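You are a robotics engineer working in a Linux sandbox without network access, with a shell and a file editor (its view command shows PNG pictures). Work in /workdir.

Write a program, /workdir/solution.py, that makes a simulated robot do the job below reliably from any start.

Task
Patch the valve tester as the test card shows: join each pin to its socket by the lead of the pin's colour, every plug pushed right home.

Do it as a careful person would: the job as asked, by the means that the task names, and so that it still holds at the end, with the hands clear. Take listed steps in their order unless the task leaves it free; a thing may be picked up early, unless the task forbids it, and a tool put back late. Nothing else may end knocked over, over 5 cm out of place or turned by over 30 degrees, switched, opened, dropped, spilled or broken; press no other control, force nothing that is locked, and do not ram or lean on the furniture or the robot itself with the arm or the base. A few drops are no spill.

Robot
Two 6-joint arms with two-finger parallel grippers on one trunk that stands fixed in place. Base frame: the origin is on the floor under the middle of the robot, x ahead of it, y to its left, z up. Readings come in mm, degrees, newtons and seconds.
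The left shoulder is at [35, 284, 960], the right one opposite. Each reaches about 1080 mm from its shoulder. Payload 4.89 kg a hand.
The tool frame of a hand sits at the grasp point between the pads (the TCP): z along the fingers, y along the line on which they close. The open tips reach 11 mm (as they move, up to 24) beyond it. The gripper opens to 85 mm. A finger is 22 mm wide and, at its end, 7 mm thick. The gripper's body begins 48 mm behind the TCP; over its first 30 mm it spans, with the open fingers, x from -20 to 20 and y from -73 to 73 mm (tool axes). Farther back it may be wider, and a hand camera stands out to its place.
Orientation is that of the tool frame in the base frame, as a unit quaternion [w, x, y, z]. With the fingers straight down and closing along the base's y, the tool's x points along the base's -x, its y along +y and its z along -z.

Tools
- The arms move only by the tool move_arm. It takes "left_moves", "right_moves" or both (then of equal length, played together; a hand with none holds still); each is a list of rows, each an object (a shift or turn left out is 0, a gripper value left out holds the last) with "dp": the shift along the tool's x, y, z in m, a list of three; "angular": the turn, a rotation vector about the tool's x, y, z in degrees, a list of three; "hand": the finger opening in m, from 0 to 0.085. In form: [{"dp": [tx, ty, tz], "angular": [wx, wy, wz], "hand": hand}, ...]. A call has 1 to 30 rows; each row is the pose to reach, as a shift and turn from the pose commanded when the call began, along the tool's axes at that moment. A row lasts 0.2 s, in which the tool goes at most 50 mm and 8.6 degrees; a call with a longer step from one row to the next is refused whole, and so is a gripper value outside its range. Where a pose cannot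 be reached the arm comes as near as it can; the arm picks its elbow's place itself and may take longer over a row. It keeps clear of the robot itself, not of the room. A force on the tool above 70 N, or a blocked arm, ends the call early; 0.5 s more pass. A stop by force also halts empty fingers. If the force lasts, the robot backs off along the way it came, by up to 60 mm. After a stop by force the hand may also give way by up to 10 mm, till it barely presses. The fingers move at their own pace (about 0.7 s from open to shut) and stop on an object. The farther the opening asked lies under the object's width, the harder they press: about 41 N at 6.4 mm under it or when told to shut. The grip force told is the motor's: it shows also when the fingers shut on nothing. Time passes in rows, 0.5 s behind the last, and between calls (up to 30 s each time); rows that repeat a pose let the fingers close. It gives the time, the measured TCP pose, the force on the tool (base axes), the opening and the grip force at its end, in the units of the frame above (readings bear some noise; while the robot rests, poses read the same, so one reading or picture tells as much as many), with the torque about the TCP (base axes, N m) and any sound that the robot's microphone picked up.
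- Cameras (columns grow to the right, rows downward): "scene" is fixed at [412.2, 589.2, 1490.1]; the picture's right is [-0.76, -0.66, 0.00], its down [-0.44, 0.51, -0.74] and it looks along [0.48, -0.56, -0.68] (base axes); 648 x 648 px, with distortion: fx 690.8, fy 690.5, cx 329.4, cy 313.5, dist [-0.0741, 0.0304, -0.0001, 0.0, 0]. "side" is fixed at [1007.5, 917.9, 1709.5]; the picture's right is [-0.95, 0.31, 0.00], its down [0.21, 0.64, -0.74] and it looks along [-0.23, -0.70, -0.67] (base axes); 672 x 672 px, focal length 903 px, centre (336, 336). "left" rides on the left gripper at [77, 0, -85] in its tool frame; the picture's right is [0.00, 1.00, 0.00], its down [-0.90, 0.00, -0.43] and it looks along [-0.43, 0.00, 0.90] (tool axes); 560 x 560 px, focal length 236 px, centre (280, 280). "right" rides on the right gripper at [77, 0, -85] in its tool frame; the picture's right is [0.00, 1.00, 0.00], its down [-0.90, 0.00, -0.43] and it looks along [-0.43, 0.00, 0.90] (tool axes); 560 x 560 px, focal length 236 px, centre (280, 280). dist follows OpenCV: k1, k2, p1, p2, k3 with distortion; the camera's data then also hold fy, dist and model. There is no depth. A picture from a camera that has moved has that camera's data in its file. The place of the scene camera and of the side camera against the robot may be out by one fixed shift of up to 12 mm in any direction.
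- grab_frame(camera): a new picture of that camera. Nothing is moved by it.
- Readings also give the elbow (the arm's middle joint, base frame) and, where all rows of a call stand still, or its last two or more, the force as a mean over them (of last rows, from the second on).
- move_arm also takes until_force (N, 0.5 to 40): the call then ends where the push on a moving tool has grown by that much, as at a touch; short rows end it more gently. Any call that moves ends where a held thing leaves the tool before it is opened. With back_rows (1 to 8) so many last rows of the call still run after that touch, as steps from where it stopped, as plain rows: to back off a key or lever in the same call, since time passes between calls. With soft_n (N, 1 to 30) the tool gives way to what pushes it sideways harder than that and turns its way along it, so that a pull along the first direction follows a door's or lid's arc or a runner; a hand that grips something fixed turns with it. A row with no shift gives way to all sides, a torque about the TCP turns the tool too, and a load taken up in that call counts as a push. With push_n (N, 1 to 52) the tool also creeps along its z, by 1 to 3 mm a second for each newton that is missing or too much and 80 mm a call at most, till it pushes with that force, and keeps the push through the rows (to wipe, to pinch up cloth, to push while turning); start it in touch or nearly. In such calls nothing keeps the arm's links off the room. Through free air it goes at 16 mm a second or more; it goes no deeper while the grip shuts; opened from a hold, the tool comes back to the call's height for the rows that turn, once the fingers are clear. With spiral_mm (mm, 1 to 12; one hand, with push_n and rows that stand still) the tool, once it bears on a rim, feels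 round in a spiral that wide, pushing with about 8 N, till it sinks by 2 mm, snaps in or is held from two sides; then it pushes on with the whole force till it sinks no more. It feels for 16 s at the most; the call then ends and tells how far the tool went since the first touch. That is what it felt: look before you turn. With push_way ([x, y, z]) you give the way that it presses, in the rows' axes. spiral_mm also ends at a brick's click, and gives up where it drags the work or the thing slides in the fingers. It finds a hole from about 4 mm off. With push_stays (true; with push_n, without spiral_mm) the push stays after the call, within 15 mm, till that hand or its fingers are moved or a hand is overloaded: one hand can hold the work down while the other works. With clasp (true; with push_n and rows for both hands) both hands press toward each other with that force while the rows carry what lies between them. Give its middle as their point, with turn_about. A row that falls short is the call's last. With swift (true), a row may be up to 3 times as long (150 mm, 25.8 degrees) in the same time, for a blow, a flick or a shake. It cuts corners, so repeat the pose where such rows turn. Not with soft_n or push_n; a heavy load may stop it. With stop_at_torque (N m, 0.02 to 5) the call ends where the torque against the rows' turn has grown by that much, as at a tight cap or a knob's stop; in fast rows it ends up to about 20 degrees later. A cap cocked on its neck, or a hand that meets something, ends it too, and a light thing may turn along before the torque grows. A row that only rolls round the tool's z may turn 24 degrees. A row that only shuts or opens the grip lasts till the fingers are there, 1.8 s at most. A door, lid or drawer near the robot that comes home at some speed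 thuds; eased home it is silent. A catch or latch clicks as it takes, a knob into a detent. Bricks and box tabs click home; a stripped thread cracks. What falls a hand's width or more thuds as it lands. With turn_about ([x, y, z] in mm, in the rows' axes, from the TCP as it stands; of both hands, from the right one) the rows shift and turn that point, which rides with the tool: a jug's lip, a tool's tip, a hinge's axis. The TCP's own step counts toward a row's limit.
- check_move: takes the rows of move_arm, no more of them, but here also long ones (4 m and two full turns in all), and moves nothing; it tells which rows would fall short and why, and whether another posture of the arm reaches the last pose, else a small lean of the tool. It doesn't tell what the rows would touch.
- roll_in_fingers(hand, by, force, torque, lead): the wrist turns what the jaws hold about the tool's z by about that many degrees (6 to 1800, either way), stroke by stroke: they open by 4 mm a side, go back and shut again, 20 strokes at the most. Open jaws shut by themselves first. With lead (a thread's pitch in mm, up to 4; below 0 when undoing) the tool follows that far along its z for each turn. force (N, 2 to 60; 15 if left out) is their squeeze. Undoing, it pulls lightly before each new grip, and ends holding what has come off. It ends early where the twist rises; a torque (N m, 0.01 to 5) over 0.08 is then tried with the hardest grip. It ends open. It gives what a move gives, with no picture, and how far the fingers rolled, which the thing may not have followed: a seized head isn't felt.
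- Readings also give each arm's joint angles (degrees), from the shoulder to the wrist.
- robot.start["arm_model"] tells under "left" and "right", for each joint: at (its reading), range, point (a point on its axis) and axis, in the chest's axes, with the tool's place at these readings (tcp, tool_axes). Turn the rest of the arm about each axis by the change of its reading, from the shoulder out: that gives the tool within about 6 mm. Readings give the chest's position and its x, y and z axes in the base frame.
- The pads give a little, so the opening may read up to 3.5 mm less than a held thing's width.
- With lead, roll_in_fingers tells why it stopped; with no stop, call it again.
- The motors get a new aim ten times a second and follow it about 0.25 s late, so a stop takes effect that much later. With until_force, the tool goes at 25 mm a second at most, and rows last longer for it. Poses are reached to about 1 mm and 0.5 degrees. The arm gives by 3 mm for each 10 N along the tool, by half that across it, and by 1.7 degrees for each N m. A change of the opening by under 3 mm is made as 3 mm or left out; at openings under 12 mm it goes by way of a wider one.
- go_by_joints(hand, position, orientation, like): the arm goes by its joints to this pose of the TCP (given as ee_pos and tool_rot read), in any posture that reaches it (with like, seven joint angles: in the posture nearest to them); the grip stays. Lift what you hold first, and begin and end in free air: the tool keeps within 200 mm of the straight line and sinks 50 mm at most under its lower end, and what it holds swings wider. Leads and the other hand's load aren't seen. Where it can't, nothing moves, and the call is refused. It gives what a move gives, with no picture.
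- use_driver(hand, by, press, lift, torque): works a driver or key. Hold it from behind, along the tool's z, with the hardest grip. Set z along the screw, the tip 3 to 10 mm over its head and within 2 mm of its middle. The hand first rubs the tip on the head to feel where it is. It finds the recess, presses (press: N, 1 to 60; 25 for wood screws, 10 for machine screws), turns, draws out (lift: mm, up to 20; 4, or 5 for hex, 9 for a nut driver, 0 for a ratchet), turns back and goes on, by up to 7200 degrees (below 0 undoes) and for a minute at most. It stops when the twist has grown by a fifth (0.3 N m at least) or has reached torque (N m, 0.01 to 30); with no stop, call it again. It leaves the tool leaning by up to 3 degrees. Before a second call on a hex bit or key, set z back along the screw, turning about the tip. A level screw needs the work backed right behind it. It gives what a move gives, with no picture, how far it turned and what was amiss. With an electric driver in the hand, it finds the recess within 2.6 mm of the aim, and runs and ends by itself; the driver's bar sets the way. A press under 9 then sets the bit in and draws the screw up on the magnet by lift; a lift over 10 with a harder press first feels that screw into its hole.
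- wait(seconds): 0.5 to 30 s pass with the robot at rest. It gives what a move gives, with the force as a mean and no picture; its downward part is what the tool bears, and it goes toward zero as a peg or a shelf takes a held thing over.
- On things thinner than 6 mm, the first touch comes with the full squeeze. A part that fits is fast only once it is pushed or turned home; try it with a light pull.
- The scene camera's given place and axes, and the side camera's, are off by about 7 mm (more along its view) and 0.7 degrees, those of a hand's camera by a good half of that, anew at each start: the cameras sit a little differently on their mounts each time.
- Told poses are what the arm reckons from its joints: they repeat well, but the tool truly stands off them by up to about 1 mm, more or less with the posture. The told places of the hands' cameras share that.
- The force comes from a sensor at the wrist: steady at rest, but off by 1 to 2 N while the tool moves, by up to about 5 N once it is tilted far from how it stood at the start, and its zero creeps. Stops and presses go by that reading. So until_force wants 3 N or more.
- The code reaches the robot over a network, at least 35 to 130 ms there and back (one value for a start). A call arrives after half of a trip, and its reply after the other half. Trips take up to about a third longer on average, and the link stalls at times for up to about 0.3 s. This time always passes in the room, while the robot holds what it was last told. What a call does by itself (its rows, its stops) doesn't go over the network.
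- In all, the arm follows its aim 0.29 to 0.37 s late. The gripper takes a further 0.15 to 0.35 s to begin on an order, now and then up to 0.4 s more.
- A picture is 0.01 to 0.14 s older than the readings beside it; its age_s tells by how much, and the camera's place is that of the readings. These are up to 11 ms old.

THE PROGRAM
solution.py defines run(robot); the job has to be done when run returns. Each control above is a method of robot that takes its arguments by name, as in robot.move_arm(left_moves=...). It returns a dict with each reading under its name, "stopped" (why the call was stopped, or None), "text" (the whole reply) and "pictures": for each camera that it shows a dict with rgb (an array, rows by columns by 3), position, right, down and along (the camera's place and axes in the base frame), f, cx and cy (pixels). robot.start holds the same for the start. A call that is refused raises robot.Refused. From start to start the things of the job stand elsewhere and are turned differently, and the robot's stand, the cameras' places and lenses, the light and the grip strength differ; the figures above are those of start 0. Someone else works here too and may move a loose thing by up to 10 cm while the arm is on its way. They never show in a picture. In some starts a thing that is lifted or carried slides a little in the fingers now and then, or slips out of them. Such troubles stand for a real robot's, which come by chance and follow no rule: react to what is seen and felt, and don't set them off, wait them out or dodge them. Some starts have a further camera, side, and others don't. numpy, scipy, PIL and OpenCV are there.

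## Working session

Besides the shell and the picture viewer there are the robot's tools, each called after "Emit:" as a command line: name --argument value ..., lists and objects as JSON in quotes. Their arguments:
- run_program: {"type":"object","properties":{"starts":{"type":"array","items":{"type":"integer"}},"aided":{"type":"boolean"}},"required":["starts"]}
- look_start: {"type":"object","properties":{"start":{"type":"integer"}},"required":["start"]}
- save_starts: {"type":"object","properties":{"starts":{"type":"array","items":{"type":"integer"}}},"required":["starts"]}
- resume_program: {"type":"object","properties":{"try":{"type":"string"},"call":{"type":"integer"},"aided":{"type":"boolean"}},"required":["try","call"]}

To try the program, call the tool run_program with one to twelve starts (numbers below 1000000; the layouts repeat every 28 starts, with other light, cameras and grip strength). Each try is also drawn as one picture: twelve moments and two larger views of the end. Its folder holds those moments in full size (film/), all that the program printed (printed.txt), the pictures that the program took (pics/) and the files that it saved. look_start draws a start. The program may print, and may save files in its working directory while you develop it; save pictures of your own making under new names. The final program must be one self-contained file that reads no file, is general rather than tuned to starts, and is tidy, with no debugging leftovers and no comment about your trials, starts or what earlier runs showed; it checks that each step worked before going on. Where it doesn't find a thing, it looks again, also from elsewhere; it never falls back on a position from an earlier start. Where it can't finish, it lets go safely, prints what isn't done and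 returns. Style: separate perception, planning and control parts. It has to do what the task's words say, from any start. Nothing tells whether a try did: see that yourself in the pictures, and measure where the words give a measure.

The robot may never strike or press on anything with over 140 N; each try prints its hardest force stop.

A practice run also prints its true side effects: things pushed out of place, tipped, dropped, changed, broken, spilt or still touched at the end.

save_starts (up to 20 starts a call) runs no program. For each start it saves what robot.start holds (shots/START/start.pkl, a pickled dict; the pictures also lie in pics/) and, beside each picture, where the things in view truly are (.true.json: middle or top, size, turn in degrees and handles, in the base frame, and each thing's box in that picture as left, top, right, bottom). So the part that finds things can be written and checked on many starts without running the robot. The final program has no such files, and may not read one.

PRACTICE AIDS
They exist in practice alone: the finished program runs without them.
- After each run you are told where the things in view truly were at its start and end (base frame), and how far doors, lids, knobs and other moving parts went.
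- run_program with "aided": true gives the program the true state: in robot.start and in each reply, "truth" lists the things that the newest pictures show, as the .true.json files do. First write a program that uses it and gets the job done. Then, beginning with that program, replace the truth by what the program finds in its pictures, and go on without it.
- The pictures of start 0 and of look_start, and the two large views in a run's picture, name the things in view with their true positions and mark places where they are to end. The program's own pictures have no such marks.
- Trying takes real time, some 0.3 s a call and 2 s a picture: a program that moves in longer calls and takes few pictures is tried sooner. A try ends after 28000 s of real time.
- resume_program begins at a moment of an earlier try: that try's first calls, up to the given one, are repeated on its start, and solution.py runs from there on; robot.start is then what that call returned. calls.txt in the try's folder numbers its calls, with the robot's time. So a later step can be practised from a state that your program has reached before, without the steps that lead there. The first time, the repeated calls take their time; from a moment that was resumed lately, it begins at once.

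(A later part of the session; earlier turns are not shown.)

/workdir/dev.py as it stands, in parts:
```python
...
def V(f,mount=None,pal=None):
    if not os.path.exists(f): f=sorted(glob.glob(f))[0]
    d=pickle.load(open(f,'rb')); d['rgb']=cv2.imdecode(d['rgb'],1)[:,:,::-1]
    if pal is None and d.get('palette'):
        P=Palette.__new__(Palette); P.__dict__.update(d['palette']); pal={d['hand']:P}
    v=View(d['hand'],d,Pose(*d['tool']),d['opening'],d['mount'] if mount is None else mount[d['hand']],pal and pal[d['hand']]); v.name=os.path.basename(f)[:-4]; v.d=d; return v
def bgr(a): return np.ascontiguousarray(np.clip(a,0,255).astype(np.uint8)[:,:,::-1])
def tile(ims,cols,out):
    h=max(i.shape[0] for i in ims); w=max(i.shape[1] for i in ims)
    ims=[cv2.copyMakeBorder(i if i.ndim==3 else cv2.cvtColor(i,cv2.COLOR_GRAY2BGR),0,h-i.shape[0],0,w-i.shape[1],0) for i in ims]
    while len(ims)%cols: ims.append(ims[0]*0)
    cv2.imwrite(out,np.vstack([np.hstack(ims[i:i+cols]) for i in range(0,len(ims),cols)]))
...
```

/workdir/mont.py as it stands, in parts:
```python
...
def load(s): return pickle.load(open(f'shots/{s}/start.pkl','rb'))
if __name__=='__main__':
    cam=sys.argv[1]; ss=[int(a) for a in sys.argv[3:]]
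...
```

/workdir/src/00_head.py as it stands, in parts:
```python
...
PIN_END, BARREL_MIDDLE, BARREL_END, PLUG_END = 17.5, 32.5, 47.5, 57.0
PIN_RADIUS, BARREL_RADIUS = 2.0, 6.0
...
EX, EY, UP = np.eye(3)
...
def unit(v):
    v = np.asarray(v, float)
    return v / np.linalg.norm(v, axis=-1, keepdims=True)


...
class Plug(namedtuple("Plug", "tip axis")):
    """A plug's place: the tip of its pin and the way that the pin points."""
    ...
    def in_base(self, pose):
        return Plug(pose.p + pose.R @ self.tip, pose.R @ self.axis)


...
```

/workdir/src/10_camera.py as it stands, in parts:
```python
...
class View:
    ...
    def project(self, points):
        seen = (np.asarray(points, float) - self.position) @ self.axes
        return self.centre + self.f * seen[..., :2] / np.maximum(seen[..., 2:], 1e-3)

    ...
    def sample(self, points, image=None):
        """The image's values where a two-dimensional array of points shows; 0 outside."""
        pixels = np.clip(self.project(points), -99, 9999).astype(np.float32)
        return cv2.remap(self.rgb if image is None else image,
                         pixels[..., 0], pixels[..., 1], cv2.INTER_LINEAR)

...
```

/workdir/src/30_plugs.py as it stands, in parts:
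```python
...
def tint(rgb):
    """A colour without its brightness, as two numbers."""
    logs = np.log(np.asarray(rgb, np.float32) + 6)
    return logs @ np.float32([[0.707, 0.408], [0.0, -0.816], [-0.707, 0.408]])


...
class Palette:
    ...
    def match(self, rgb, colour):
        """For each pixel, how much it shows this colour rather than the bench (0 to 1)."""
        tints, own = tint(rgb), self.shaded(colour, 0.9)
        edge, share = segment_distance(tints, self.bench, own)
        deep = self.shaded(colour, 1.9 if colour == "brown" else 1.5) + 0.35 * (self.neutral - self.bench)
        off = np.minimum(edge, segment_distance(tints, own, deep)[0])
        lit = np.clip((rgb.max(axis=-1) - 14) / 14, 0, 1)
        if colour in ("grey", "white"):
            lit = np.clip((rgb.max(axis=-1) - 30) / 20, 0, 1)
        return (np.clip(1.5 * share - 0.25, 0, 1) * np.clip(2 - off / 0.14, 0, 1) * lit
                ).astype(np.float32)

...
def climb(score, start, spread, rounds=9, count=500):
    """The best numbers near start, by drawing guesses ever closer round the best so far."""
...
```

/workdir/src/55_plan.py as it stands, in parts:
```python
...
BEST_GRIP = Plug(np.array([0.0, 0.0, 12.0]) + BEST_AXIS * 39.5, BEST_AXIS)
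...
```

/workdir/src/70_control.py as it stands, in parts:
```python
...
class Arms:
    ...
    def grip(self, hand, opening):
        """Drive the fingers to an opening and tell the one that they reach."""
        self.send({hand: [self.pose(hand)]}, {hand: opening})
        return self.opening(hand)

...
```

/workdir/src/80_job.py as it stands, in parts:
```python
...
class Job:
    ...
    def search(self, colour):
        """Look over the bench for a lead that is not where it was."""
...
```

View /workdir/v/a.png

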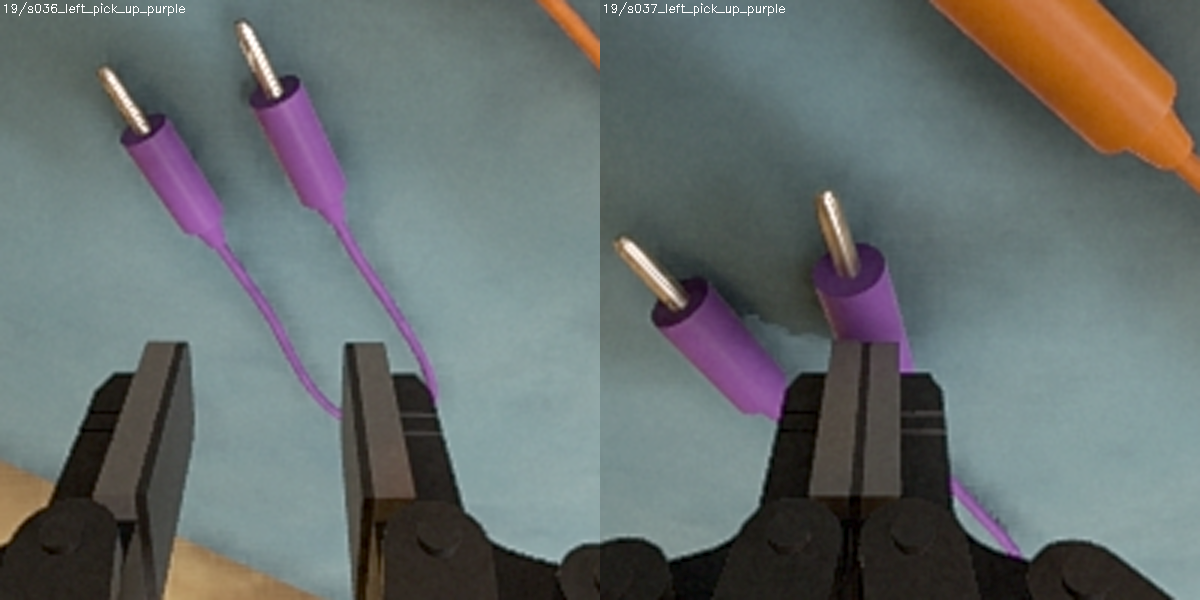

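```bash
cd /workdir && python - <<'E'
p='src/30_plugs.py'; s=open(p).read()
s=s.replace('''    logs = np.log(np.asarray(rgb, np.float32) + 6)
''','''    rgb = np.asarray(rgb, np.float32)
    logs = 1.15 * np.log(rgb + 0.12 * rgb.max(axis=-1, keepdims=True) + 5)
''')
s=s.replace('''1.9 if colour == "brown" else 1.5''','''1.9 if colour == "brown" else 1.6''')
s+='''
# --- a plug's edges

def plug_edges(sides):
    """Points on a plug's outline: length, offset, bulge, outward way (forward, aside), weight.

    sides are the lengths at which the barrel's sides can be seen.
    """
    points = [(2.0, 0.0, 0.0, 2.0, 1, 0, 2.0)]
    for side in (-1, 1):
        points += [(length, side * PIN_RADIUS, 0, 0, 0, side, 0.5) for length in (3, 6, 9, 12)]
        points += [(length, side * BARREL_RADIUS, 0, 0, 0, side, 1.0) for length in sides]
        points += [(length, side * (4.2 - 0.17 * (length - BARREL_END)), 0, 0, 0, side, 0.7)
                   for length in (51, 53, 55)]
        points += [(PIN_END, side * offset, np.sqrt(BARREL_RADIUS ** 2 - offset ** 2), 0, 1, 0, 1.0)
                   for offset in (0.8, 3.0, 3.8, 4.6)]
        points += [(BARREL_END, side * 5.0, -3.3, 0, -1, 0, 2.5), (PLUG_END, side * 2.0, -1.5, 0, -1, 0, 1.0)]
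    points = np.array(points, float)
    points[:, 6] /= points[:, 6].sum()
    return points.T


FREE_EDGES, HELD_EDGES = plug_edges(np.linspace(20, 45, 6)), plug_edges((18.5, 20.0, 21.5))


def edge_score(view, edges, tips, axes, reach):
    """How well the outlines of plugs at these places lie on the picture's edges (up to 1)."""
    length, offset, bulge, cap, forward, aside, weight = (column[:, None] for column in edges)
    centres = tips[:, None] - axes[:, None] * length
    rays = unit(centres - view.position)
    sides = unit(np.cross(axes[:, None], rays))
    fronts = np.cross(rays, sides)
    cosine = np.abs(np.sum(axes[:, None] * rays, axis=2, keepdims=True))
    points = centres + sides * offset + fronts * (bulge * cosine + cap)
    step = reach * (fronts * forward + sides * aside)
    inner, outer = (np.log(view.sample(points + way * step) + 15) for way in (-1, 1))
    contrast = np.linalg.norm(outer - inner, axis=2)
    return contrast / (contrast + 0.3) @ weight[:, 0]


def held_plug(views, grip, shift, swing):
    """How a plug sits in the fingers, from the hand's own views, and how well that fits.

    shift and swing are the doubts about grip, in mm and degrees.
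    """
    def places(x):
        angles = np.arctan2(grip.axis[0], grip.axis[2]) + np.radians(x[:, 3])
        axes = np.column_stack([np.sin(angles), 0 * angles, np.cos(angles)])
        return grip.middle + x[:, :3] + axes * BARREL_MIDDLE, axes

    def score(x, reach):
        tips, axes = places(x)
        fits = [edge_score(view, HELD_EDGES, view.tool.p + tips @ view.tool.R.T, axes @ view.tool.R.T, reach)
                for view in views]
        return np.mean(fits, axis=0) - 0.005 * np.sum((x / spread) ** 2, axis=1)

    spread = np.array([shift, 0.6, shift, swing])
    rough, _ = climb(lambda x: score(x, 1.0), np.zeros(4), spread, rounds=6, count=1500)
    best, fit = climb(lambda x: score(x, 0.5), rough, spread / 3)
    tips, axes = places(best[None])
    return Plug(tips[0], axes[0]), fit
'''
open(p,'w').write(s)
E
cat > t17.py <<'E'
from dev import *
ims=[]
def ang(p): return np.degrees(np.arctan2(p.axis[0],p.axis[2]))
def drawe(im,v,plug,k,off,edges=HELD_EDGES):
    length, offset, bulge, cap, forward, aside, weight = (c[:, None] for c in edges)
    c=plug.tip-plug.axis*length; r=unit(c-v.position); s=unit(np.cross(plug.axis,r)); f=np.cross(r,s); cs=np.abs(r@plug.axis)[:,None]
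    for q in v.project(c+s*offset+f*(bulge*cs+cap)): cv2.circle(im,tuple(np.round(((q-off+0.5)*k-0.5)*16).astype(int)),20,(0,255,0),-1,cv2.LINE_AA,4)
def show(v,p,label=''):
    c=v.project(BEST_GRIP.in_base(v.tool).middle).round().astype(int); off=c-[25,75]; k=4
    im=cv2.resize(bgr(255*(v.rgb/255)**0.7)[off[1]:off[1]+140,off[0]:off[0]+50],None,fx=k,fy=k,interpolation=cv2.INTER_CUBIC); drawe(im,v,p.in_base(v.tool),k,off)
    cv2.putText(im,label,(2,12),0,0.4,(255,255,255),1); return im
if __name__=='__main__':
  for S in sys.argv[1:]:
    last={}
    for f in sorted(glob.glob(S+'/s*.pkl')):
        n=os.path.basename(f)
        if not re.search('take_hanging|plug_first|plug_in',n): continue
        v=V(f)
        if not 10<v.opening<14: last[v.hand]=0; continue
        last[v.hand]=last.get(v.hand,0)+1
        if last[v.hand]>3: continue
        t=time.time(); p,fit=held_plug([v],BEST_GRIP,5,8); ray=unit(BEST_GRIP.tip-v.tool.R.T@(v.position-v.tool.p)); d=p.tip-BEST_GRIP.tip
        if last[v.hand]==1: print()
        print(f'{S[-2:]} {n[:6]}{n.split("_")[-1][:3]} [ray {d@ray:.1f} perp {d@np.cross(EY,ray):.2f} y {d[1]:.1f} a {ang(p):.0f} f {fit:.2f}]',end=' ')
        ims.append(show(v,p,n[:9]))
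  print(time.time()-t); tile(ims[:18],9,'v/a.png')
E
python t17.py runs/007_start{6,1}
```

```text
t6 s024_lblu [ray 8.3 perp 0.43 y -0.2 a 38 f 0.72] 
t6 s029_rblu [ray 1.6 perp 0.25 y -0.7 a 40 f 0.76] t6 s030_lblu [ray 2.9 perp -0.23 y -0.2 a 36 f 0.76] t6 s031_rblu [ray -0.6 perp 0.08 y -0.6 a 39 f 0.83] t6 s032_lblu [ray -1.0 perp 1.57 y -0.3 a 43 f 0.75] t6 s034_rblu [ray 0.5 perp 0.72 y -0.7 a 43 f 0.77] 
t6 s042_rpur [ray -4.1 perp 2.51 y -0.8 a 47 f 0.72] 
t6 s047_lpur [ray 4.6 perp -0.07 y 0.0 a 37 f 0.65] t6 s048_lpur [ray 0.2 perp 0.08 y -0.1 a 38 f 0.78] t6 s049_rpur [ray 0.6 perp 1.00 y -0.8 a 40 f 0.82] t6 s050_lpur [ray 0.3 perp 1.57 y -0.2 a 45 f 0.74] t6 s052_rpur [ray 0.1 perp 0.95 y -0.7 a 41 f 0.78] 
t6 s060_lyel [ray 12.4 perp -8.99 y -0.2 a 36 f 0.67] 
t6 s065_ryel [ray 4.7 perp 0.27 y -0.9 a 37 f 0.70] t6 s066_lyel [ray 13.8 perp -10.17 y -1.0 a 31 f 0.71] t6 s067_ryel [ray 4.8 perp -2.14 y -0.7 a 28 f 0.72] t6 s068_ryel [ray 0.5 perp 0.04 y -0.4 a 33 f 0.73] t6 s070_lyel [ray 12.4 perp -10.69 y -0.2 a 29 f 0.69] 
t1 s024_lblu [ray 4.4 perp -0.21 y 0.5 a 37 f 0.73] 
t1 s029_rblu [ray 1.4 perp 0.25 y 0.2 a 40 f 0.78] t1 s030_lblu [ray 0.3 perp 0.41 y 0.0 a 36 f 0.77] t1 s031_rblu [ray 0.2 perp 0.23 y 0.5 a 39 f 0.82] t1 s032_lblu [ray 0.1 perp 0.61 y -0.0 a 37 f 0.75] t1 s034_rblu [ray 2.7 perp -0.15 y 0.6 a 39 f 0.78] 
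t1 s042_rpur [ray -2.7 perp 1.23 y 0.3 a 43 f 0.76] 
t1 s047_lpur [ray 0.9 perp -0.30 y -0.0 a 40 f 0.74] t1 s048_lpur [ray -0.4 perp -0.18 y 0.0 a 41 f 0.78] t1 s049_rpur [ray -2.4 perp 0.93 y 0.3 a 43 f 0.84] t1 s050_lpur [ray -0.9 perp 0.13 y -0.0 a 41 f 0.77] t1 s052_rpur [ray -2.7 perp 1.67 y 0.1 a 43 f 0.79] 0.35430049896240234
```

View /workdir/v/a.png

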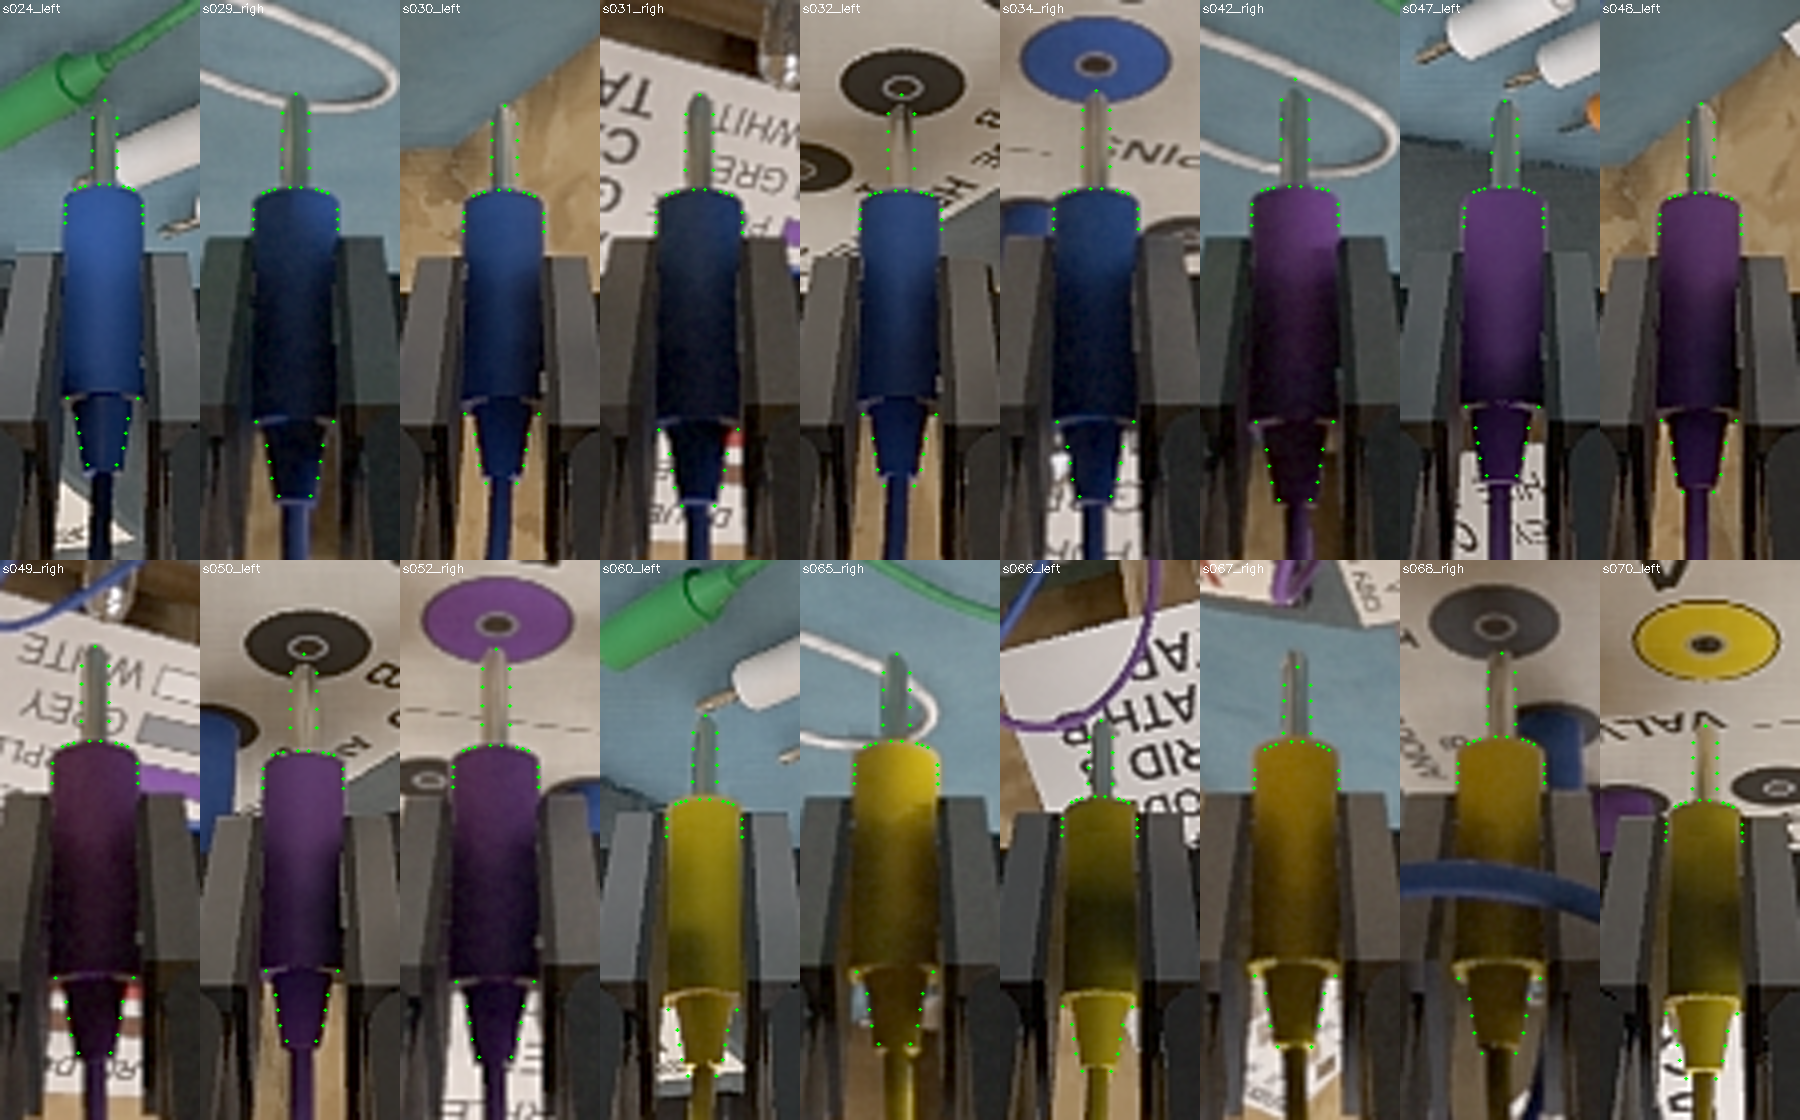

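```bash
cd /workdir; ls; ls src runs; wc -l src/*; cat build.sh; cat dev_hooks.py; cat e4.py
```

```text
base.py
build.sh
cam.py
crop.py
dev.py
dev_hooks.py
e1.py
e2.py
e3.py
e4.py
e5.py
mont.py
pics
runs
shots
show.py
solution.py
src
start0
t1.py
t10.py
t11.py
t12.py
t13.py
t14.py
t15.py
t16.py
t17.py
t2.py
t3.py
t4.py
t5.py
t6.py
t7.py
t8.py
t9.py
v
runs:
003_start0
004_start0
005_start0
005_start15
005_start19
005_start21
005_start25
005_start3
005_start5
005_start9
006_start0
006_start19
006_start25
006_start5
007_start1
007_start19
007_start2
007_start25
007_start4
007_start5
007_start6
007_start7
008_start6

src:
00_head.py
10_camera.py
20_panel.py
30_plugs.py
35_room.py
50_kin.py
55_plan.py
70_control.py
80_job.py
  215 src/00_head.py
   69 src/10_camera.py
  125 src/20_panel.py
  304 src/30_plugs.py
   64 src/35_room.py
   72 src/50_kin.py
  270 src/55_plan.py
   98 src/70_control.py
  363 src/80_job.py
 1580 total
#!/bin/bash
cd /workdir; cat src/[0-9]*.py "$@" > solution.py; python -c "import ast;ast.parse(open('solution.py').read())"; python -m pyflakes solution.py 2>/dev/null; wc -l solution.py
# ---------------------------------------------------------------- development hooks
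import pickle as _pk, time as _tm, sys as _sys, traceback as _tb, re as _re
np.set_printoptions(precision=1, suppress=True, linewidth=250)
_N=[0,0]; _T0=_tm.time(); TAG=['']; PEEK=[True]
def _fmt(x):
    if isinstance(x,Plug): return 'Plug(mid %s ax %s)'%(x.middle,np.array2string(x.axis,precision=2))
    if isinstance(x,(float,np.floating)): return '%.2f'%x
    if isinstance(x,dict): return '{'+', '.join('%s: %s'%(k,_fmt(v)) for k,v in x.items())+'}'
    if isinstance(x,(list,tuple)): return '['+', '.join(_fmt(v) for v in x)+']'
    return str(x)
def note(*a):
    with open('log.txt','a') as f: f.write(' '.join(_fmt(x) for x in a)+'\n')
def dump(name,x): _pk.dump(x,open(name+'.pkl','wb'))
def _caller(skip=()):
    f=_sys._getframe(2)
    while f.f_code.co_name.startswith(('<','_')) or f.f_code.co_name in skip: f=f.f_back
    return f.f_code.co_name
_look=Arms.look
def _look2(self,hand):
    v=_look(self,hand); _N[0]+=1; _N[1]+=1
    d=dict(v.picture); d['rgb']=cv2.imencode('.png',v.picture['rgb'][:,:,::-1])[1]
    d.update(hand=hand,tool=tuple(v.tool),opening=v.opening,mount=self.mounts[hand],other=tuple(self.pose(OTHER[hand])),other_opening=self.opening(OTHER[hand]),time=self.reading['time'],palette=self.palettes[hand] and self.palettes[hand].__dict__,grips={h:tuple(g) for h,g in getattr(self,'_grips',{}).items()})
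    name=f"s{_N[0]:03d}_{hand}_{_caller(('view_from','peek'))}{TAG[0]}"
    _pk.dump(d,open(name+'.pkl','wb')); note(f'   [{_N[1]}] snap',name); v.name=name
    return v
Arms.look=_look2
def peek(job,*cams):
    if not PEEK[0]: return
    job.arms._grips=job.grips
    for c in cams:
        if c in HANDS: job.arms.look(c)
        else:
            r=job.arms.robot.grab_frame(camera=c); _N[0]+=1; _N[1]+=1
            name=f"s{_N[0]:03d}_{c}_{_caller(('peek',))}{TAG[0]}.jpg"; cv2.imwrite(name,r['pictures'][c]['rgb'][:,:,::-1]); note(f'   [{_N[1]}] snap',name)
            if r.get('truth'): note('   truth',[(t['centre'],t['yaw'],t['tilt']) for t in r['truth'] if t['name']==TAG[0][1:]+' test plug'])
_send=Arms.send
def _send2(self,paths,openings=None,**o):
    ok=_send(self,paths,openings,**o); _N[1]+=1; r=self.reading
    s=f"   [{_N[1]}] {_caller(('move','go','travel','view_from','grip','press'))} t={r['time']} real={_tm.time()-_T0:.0f} n={len(next(iter(paths.values())))} {({k:v for k,v in o.items() if k!='push_way'}) or ''}"
    for h in paths: s+=f" {h[0].upper()} {self.pose(h).p} e={gap(self.pose(h),paths[h][-1])[0]:.1f}/{gap(self.pose(h),paths[h][-1])[1]:.1f} F={self.force(h)} o={self.opening(h)}"
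    extra=[l[:150] for l in r['text'].split('\n') if ':' in l and not l.startswith(('left_','right_','time','chest','left joints','right joints','stopped'))]
    note(s,('STOP '+r['stopped'][:130]) if r['stopped'] else '',extra or '')
    return ok
Arms.send=_send2
_wait=Arms.wait
def _wait2(self,s):
    _wait(self,s); _N[1]+=1
Arms.wait=_wait2
_patch=Job.patch
def _patch2(self,c):
    TAG[0]='_'+c; self.arms._grips=self.grips; note('=====',c); return _patch(self,c)
Job.patch=_patch2
def run(robot):
    job=Job(robot)
    try:
        job.survey()
        order=patching_order(job.targets,job.covered); note('order',order)
        for c in order:
            job.patch(c)
        for h in HANDS: job.rest(h)
        TAG[0]='_end'
        T=job.plan.tester
        for h in HANDS:
            for place in ((260,20,180,0),(260,45,180-35*SIDE[h],-30*SIDE[h])):
                pose=looking(T.origin+T.uphill*25+T.normal*30,*place)
                try: job.view_from(h,pose)
                except Setback: pass
            job.rest(h)
        print('all done')
    except Exception as e:
        note(_tb.format_exc()); print('failed',TAG,repr(e)[:200]); peek(job,'scene','left','right')
```

```bash
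cd /workdir; cat src/00_head.py src/10_camera.py src/20_panel.py
```

```text
"""Patch the valve tester as its test card shows.

Each lead is lifted from the bench by one plug. The other hand takes the plug that
hangs down, so that both ends stay under control, and the two plugs are pushed home
one after the other. The parts are: geometry, perception, planning, control, the job.
"""
from collections import namedtuple
from itertools import product

import cv2
import numpy as np
from scipy.optimize import least_squares
from scipy.spatial.transform import Rotation

# The test card (pin colour -> socket), and the tester's two rows from left to right.
CARD = {"brown": "ANODE A", "red": "GRID A", "orange": "CATH A",
        "yellow": "HEAT 1", "green": "HEAT 2", "blue": "ANODE B",
        "purple": "GRID B", "grey": "CATH B", "white": "TAP"}
PIN_ROW = ["brown", "red", "orange", "yellow", "green", "blue", "purple", "grey", "white"]
SOCKET_ROW = ["CATH A", "GRID A", "ANODE A", "CATH B", "GRID B", "ANODE B",
              "HEAT 1", "HEAT 2", "TAP"]

# Sizes of the parts, in mm and degrees. Lengths on a plug count from the tip of its pin.
PITCH, ROW_GAP, SLOPE = 34.0, 55.0, 20.0
PIN_ROW_HEIGHT = 42.5
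TESTER_FRONT, TESTER_BACK, TESTER_HALF_WIDTH, DECK_HEIGHT = -34.0, 168.0, 167.0, 33.0
DISC_RADII = (11.0, 9.5)
PIN_END, BARREL_MIDDLE, BARREL_END, PLUG_END = 17.5, 32.5, 47.5, 57.0
PIN_RADIUS, BARREL_RADIUS = 2.0, 6.0
CABLE_LENGTH = 228.0
CARD_WIDTH, CARD_HEIGHT, CARD_LEAN = 380.0, 285.0, 30.0

# The hand, in tool axes.
FINGER_TIP, FINGER_HALF_WIDTH, FINGER_THICKNESS = 24.0, 11.0, 7.0

HANDS = ("left", "right")
OTHER = {"left": "right", "right": "left"}
SIDE = {"left": 1.0, "right": -1.0}


class Setback(Exception):
    """A step did not work out; the job decides how to go on."""


# ======================================================================== geometry

EX, EY, UP = np.eye(3)
FINGERS_DOWN = np.diag([-1.0, 1.0, -1.0])

Pose = namedtuple("Pose", "p R")


def unit(v):
    v = np.asarray(v, float)
    return v / np.linalg.norm(v, axis=-1, keepdims=True)


def across(v, axis):
    """The part of v that is square to the unit vector axis."""
    return v - axis * np.dot(v, axis)


def turn(axis, degrees):
    """The matrix of a turn about a unit axis."""
    return cv2.Rodrigues(np.asarray(axis, float) * np.radians(degrees))[0]


def turn_between(a, b):
    """The matrix of the shortest turn that takes unit vector a to b."""
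    axis = np.cross(a, b)
    size = np.linalg.norm(axis)
    return np.eye(3) if size < 1e-9 else turn(axis / size, angle_between(a, b))


def angle_between(a, b):
    return float(np.degrees(np.arctan2(np.linalg.norm(np.cross(a, b)), np.dot(a, b))))


def rotation_vector(matrix):
    """A turn as its axis times its angle in degrees."""
    return np.degrees(cv2.Rodrigues(np.ascontiguousarray(matrix))[0].ravel())


def heading(degrees):
    return np.array([np.cos(np.radians(degrees)), np.sin(np.radians(degrees)), 0.0])


def frame(z, x):
    z = unit(z)
    x = unit(across(np.asarray(x, float), z))
    return np.column_stack([x, np.cross(z, x), z])


def shifted(pose, shift):
    return Pose(pose.p + shift, pose.R)


def leaning(lean, side, roll=0.0):
    """Tool axes whose wrist leans from upright toward the level direction side."""
    tip = turn(unit(np.cross(UP, side)), lean)
    return tip @ turn(UP, roll) @ FINGERS_DOWN


def tilt_and_roll(axes):
    """Split tool axes into a roll about the vertical and a tilt after it."""
    tilt = turn_between(-UP, axes[:, 2])
    x = tilt.T @ axes[:, 0]
    return rotation_vector(tilt), float(np.degrees(np.arctan2(-x[1], -x[0])))


def blend(a, b, shares):
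    """Poses on the way from a to b. The roll never passes the wrist's stop."""
    (tilt_a, roll_a), (tilt_b, roll_b) = tilt_and_roll(a.R), tilt_and_roll(b.R)
    poses = []
    for s in shares:
        tilt = cv2.Rodrigues(np.radians(tilt_a + s * (tilt_b - tilt_a)))[0]
        roll = turn(UP, roll_a + s * (roll_b - roll_a))
        poses.append(Pose(a.p + s * (b.p - a.p), tilt @ roll @ FINGERS_DOWN))
    return poses


def gap(a, b):
    """How far two poses lie apart, in mm and in degrees."""
    return (float(np.linalg.norm(a.p - b.p)),
            float(np.linalg.norm(rotation_vector(a.R.T @ b.R))))


def segment_distance(points, start, end):
    """How far points lie from a segment, and at what share of its length."""
    span = end - start
    share = (points - start) @ span / (span @ span + 1e-9)
    nearest = start + np.clip(share, 0, 1)[..., None] * span
    return np.linalg.norm(points - nearest, axis=-1), share


def box_distance(points, low, high):
    """How far points lie outside a box; below 0 within it."""
    over = np.maximum(np.subtract(low, points), np.subtract(points, high))
    return np.linalg.norm(np.maximum(over, 0), axis=-1) + np.minimum(over.max(axis=-1), 0)


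def finger_tip(opening):
    """How far the fingers reach beyond the TCP; they swing back as they open."""
    return FINGER_TIP - 13.0 * (opening / 85.0) ** 2.3


class Plug(namedtuple("Plug", "tip axis")):
    """A plug's place: the tip of its pin and the way that the pin points."""

    def at(self, length):
        return self.tip - self.axis * length

    @property
    def middle(self):
        return self.at(BARREL_MIDDLE)

    def distance(self, points):
        """How far points lie from the plug's middle line."""
        return segment_distance(points, self.tip, self.at(PLUG_END))[0]

    def in_tool(self, pose):
        return Plug(pose.R.T @ (self.tip - pose.p), pose.R.T @ self.axis)

    def in_base(self, pose):
        return Plug(pose.p + pose.R @ self.tip, pose.R @ self.axis)


class Tester:
    """The tester's place: its middle pin and the heading of its depth."""

    def __init__(self, origin, yaw):
        self.origin, self.yaw = np.asarray(origin, float), float(yaw)
        self.bench = self.origin[2] - PIN_ROW_HEIGHT
        self.back = heading(yaw)
        self.row = np.cross(self.back, UP)
        slope = np.radians(SLOPE)
        self.uphill = self.back * np.cos(slope) + UP * np.sin(slope)
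        self.normal = UP * np.cos(slope) - self.back * np.sin(slope)

    def socket(self, row, column):
        return self.origin + self.row * PITCH * (column - 4) + self.uphill * ROW_GAP * row

    def local(self, points):
        """Points as depth, place along the rows and height, from the middle pin."""
        return (points - self.origin) @ np.column_stack([self.back, self.row, UP])

    def distance(self, points):
        """How far points lie outside the tester's body, at least; below 0 within it."""
        depth, place, height = np.moveaxis(self.local(points), -1, 0)
        return np.max([TESTER_FRONT - depth, depth - TESTER_BACK, np.abs(place) - TESTER_HALF_WIDTH,
                       height - DECK_HEIGHT, (points - self.origin) @ self.normal], axis=0)

    def hides(self, point, eye):
        return bool(self.distance(np.linspace(point, eye, 60)).min() < 0)


class Card:
    """The test card's place: the middle of its lower edge and the heading of its lean."""

    def __init__(self, origin, yaw):
        self.origin, self.back = np.asarray(origin, float), heading(yaw)
        self.row = np.cross(self.back, UP)
        lean = np.radians(CARD_LEAN)
        self.rise = self.back * np.sin(lean) + UP * np.cos(lean)

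    def distance(self, points):
        """How far points lie from the card and the stand under it."""
        offsets = points - self.origin
        card = offsets @ np.column_stack([self.row, self.rise, np.cross(self.row, self.rise)])
        stand = offsets @ np.column_stack([self.row, self.back, UP])
        return np.minimum(
            box_distance(card, (-CARD_WIDTH / 2, 0, -8), (CARD_WIDTH / 2, CARD_HEIGHT, 0)),
            box_distance(stand, (-150, 25, -200), (150, 200, 0)))


# ====================================================================== perception

class View:
    """A hand camera's picture, with the camera's place put right for its mount."""

    def __init__(self, hand, picture, tool, opening, mount, palette):
        self.hand, self.picture, self.tool, self.opening = hand, picture, tool, opening
        self.rgb = np.asarray(picture["rgb"], np.float32)
        self.f = float(picture["f"])
        self.centre = np.array([picture["cx"], picture["cy"]], float) - 0.5
        told = np.column_stack([picture["right"], picture["down"], picture["along"]])
        self.told = Pose(np.asarray(picture["position"], float), told)
        self.set_mount(mount)
        self.palette, self.matches = palette, {}

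    def set_mount(self, mount):
        self.position = self.told.p + self.told.R @ mount[:3]
        self.axes = self.told.R @ cv2.Rodrigues(np.radians(mount[3:]))[0]

    def project(self, points):
        seen = (np.asarray(points, float) - self.position) @ self.axes
        return self.centre + self.f * seen[..., :2] / np.maximum(seen[..., 2:], 1e-3)

    def rays(self, pixels):
        flat = (np.asarray(pixels, float) - self.centre) / self.f
        return unit(np.concatenate([flat, np.ones_like(flat[..., :1])], -1) @ self.axes.T)

    def on_plane(self, pixels, point, normal):
        rays = self.rays(pixels)
        reach = np.dot(point - self.position, normal) / (rays @ normal)
        return self.position + rays * reach[..., None]

    def sample(self, points, image=None):
        """The image's values where a two-dimensional array of points shows; 0 outside."""
        pixels = np.clip(self.project(points), -99, 9999).astype(np.float32)
        return cv2.remap(self.rgb if image is None else image,
                         pixels[..., 0], pixels[..., 1], cv2.INTER_LINEAR)

    def match(self, colour):
        if colour not in self.matches:
            self.matches[colour] = self.palette.match(self.rgb, colour) * self.clear()
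        return self.matches[colour]

    def solid(self):
        """Where the picture shows anything but the bare bench and the hand's own fingers."""
        if None not in self.matches:
            self.matches[None] = self.palette.solid(self.rgb) * self.clear()
        return self.matches[None]

    def clear(self):
        """1 where the picture shows the room, 0 where the hand's own fingers are."""
        mask = np.ones(self.rgb.shape[:2], np.float32)
        half, tip = self.opening / 2, finger_tip(self.opening)
        for side in (-1, 1):
            pad = [(half, tip + 1), (half + 9, tip + 1), (half, tip - 42), (half + 12, tip - 42)]
            link = [(half, tip - 42), (half + 16, tip - 34), (55 + half / 2, -62), (8, -55), (8, -90)]
            palm = [(0, -47), (22, -47), (45, -70), (0, -90)]
            for outline, width in ((pad, 12), (link, 14), (palm, 18)):
                corners = np.array([(x, side * y, z) for x in (-width, width) for y, z in outline])
                pixels = self.project(self.tool.p + corners @ self.tool.R.T)
                cv2.fillConvexPoly(mask, cv2.convexHull(pixels.astype(np.int32)), 0.0)
        return mask


def level_grid(xs, ys, height):
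    x, y = np.meshgrid(xs, ys, indexing="ij")
    return np.stack([x, y, np.full_like(x, height, dtype=float)], -1)


# --- the tester

# The white pin has the panel's own colour, so it is of no use as a mark.
MARKS = [(row, column) for row in (0, 1) for column in range(9) if (row, column) != (0, 8)]


def disc_map(view, xs, ys, height, radius):
    """How much each place of a level plane looks like a disc on the pale panel."""
    pale = view.sample(level_grid(xs, ys, height)).min(axis=2)
    step = xs[1] - xs[0]
    offsets = np.arange(-8, 9) * step
    distance = np.hypot(*np.meshgrid(offsets, offsets))
    inner = (distance < radius - 3).astype(np.float32)
    inside = cv2.filter2D(pale, -1, inner / inner.sum())
    arcs = []
    for angle in np.arange(0, 360, 60):
        dx, dy = heading(angle)[:2] * (radius + 5) / step
        arcs.append(cv2.warpAffine(cv2.blur(pale, (3, 3)), np.float32([[1, 0, dx], [0, 1, dy]]),
                                   pale.shape[::-1]))
    around = np.sort(arcs, axis=0)[1]
    return np.clip((around - inside) / (around + inside + 40), 0, 0.3)


def search_tester(view, heights):
    """The place where the pattern of sockets fits best, and how well (0 to 1)."""
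    step = 2.0
    xs, ys = np.arange(450, 1200, step), np.arange(-600, 600, step)
    rise = ROW_GAP * np.sin(np.radians(SLOPE))
    best, best_score = None, 0.0
    for height in heights:
        maps = [cv2.dilate(disc_map(view, xs, ys, height + rise * row, DISC_RADII[row]),
                           np.ones((3, 3))) for row in (0, 1)]
        for yaw in np.arange(-40, 41, 2.0):
            pattern = Tester(np.zeros(3), yaw)
            total = np.zeros_like(maps[0])
            for row, column in MARKS:
                dx, dy = np.round(pattern.socket(row, column)[:2] / step).astype(int)
                total += np.roll(maps[row], (-dx, -dy), axis=(0, 1))
            total = cv2.blur(total, (3, 3)) / (0.3 * len(MARKS))
            i, j = np.unravel_index(total.argmax(), total.shape)
            if total[i, j] > best_score:
                best, best_score = Tester([xs[i], ys[j], height], yaw), float(total[i, j])
    return best, best_score


def find_disc(view, tester, mark, reach):
    """The pixel of a socket's middle, from the rim of its disc; None if it is hidden."""
    radius = DISC_RADII[mark[0]]
    angles = np.linspace(0, 2 * np.pi, 36, endpoint=False)
    spokes = np.column_stack([np.cos(angles), np.sin(angles)])
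    plane = np.array([tester.row, tester.uphill])
    centre = tester.socket(*mark)
    for span in (reach, 2.0):
        radii = np.arange(radius - span - 1.5, radius + span + 1.6, 0.25)
        colour = view.sample(centre + (spokes @ plane)[:, None] * radii[:, None])
        pale = cv2.GaussianBlur(colour.min(axis=2), (7, 1), 1.5)
        rise = pale[:, 8:] - pale[:, :-8]
        peak = np.clip(rise.argmax(axis=1), 1, rise.shape[1] - 2)
        before, top, after = (rise[np.arange(36), peak + k] for k in (-1, 0, 1))
        fine = np.clip(0.5 * (after - before) / (2 * top - before - after + 1e-6), -1, 1)
        miss = radii[4] + 0.25 * (peak + fine) - radius
        sharp = top > max(12.0, 0.5 * np.percentile(top, 75))
        if sharp.sum() < 20:
            return None
        model = np.column_stack([spokes, np.ones(36)])
        weight = sharp.astype(float)
        for _ in range(6):
            fit = np.linalg.lstsq(model * weight[:, None], miss * weight, rcond=None)[0]
            left = miss - model @ fit
            weight = sharp / np.sqrt(1 + (left / 0.4) ** 2)
        centre = centre + fit[:2] @ plane
    if (sharp & (np.abs(left) < 0.6)).sum() < 24 or abs(fit[2]) > 0.8:
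        return None
    return view.project(centre)


def find_discs(view, tester, reach=3.0):
    found = {mark: find_disc(view, tester, mark, reach) for mark in MARKS}
    return {mark: pixel for mark, pixel in found.items() if pixel is not None}


def disc_errors(view, tester, discs):
    if not discs:
        return np.zeros(0)
    points = np.array([tester.socket(*mark) for mark in discs])
    return (view.project(points) - np.array(list(discs.values()))).ravel()


def follow_tester(view, tester):
    """The tester's place if it has slid a little, and how many sockets bear that out."""
    for reach in (4.0, 2.0):
        discs = find_discs(view, tester, reach)
        if len(discs) < 3:
            return tester, len(discs)

        def placed(x):
            return Tester(tester.origin + (x[0], x[1], 0), tester.yaw + x[2])

        x = least_squares(lambda x: np.append(disc_errors(view, placed(x), discs) / 0.6, x / (5, 5, 1)),
                          np.zeros(3), loss="soft_l1").x
        tester = placed(x)
    return tester, len(discs)


def calibrate(views, tester, mounts):
    """Fit the tester's place and the cameras' mounts to views of the sockets."""
    for reach in (5.0, 3.0, 2.0):
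        discs = [find_discs(view, tester, reach) for view in views]

        def errors(x):
            guess = Tester(x[:3], x[3])
            for view in views:
                view.set_mount(x[4:10] if view.hand == "left" else x[10:16])
            spread = np.tile([4.0, 4.0, 4.0, 0.4, 0.4, 0.4], 2)
            return np.concatenate([disc_errors(view, guess, seen) / 0.6
                                   for view, seen in zip(views, discs)] + [x[4:] / spread])

        start = np.concatenate([tester.origin, [tester.yaw], mounts["left"], mounts["right"]])
        x = least_squares(errors, start, loss="soft_l1").x
        misses = errors(x)[:-12] * 0.6
        tester, mounts = Tester(x[:3], x[3]), {"left": x[4:10], "right": x[10:16]}
    counts = [len(seen) for seen in discs]
    return tester, mounts, counts, float(np.sqrt(np.mean(misses ** 2))) if len(misses) else 99.0
```

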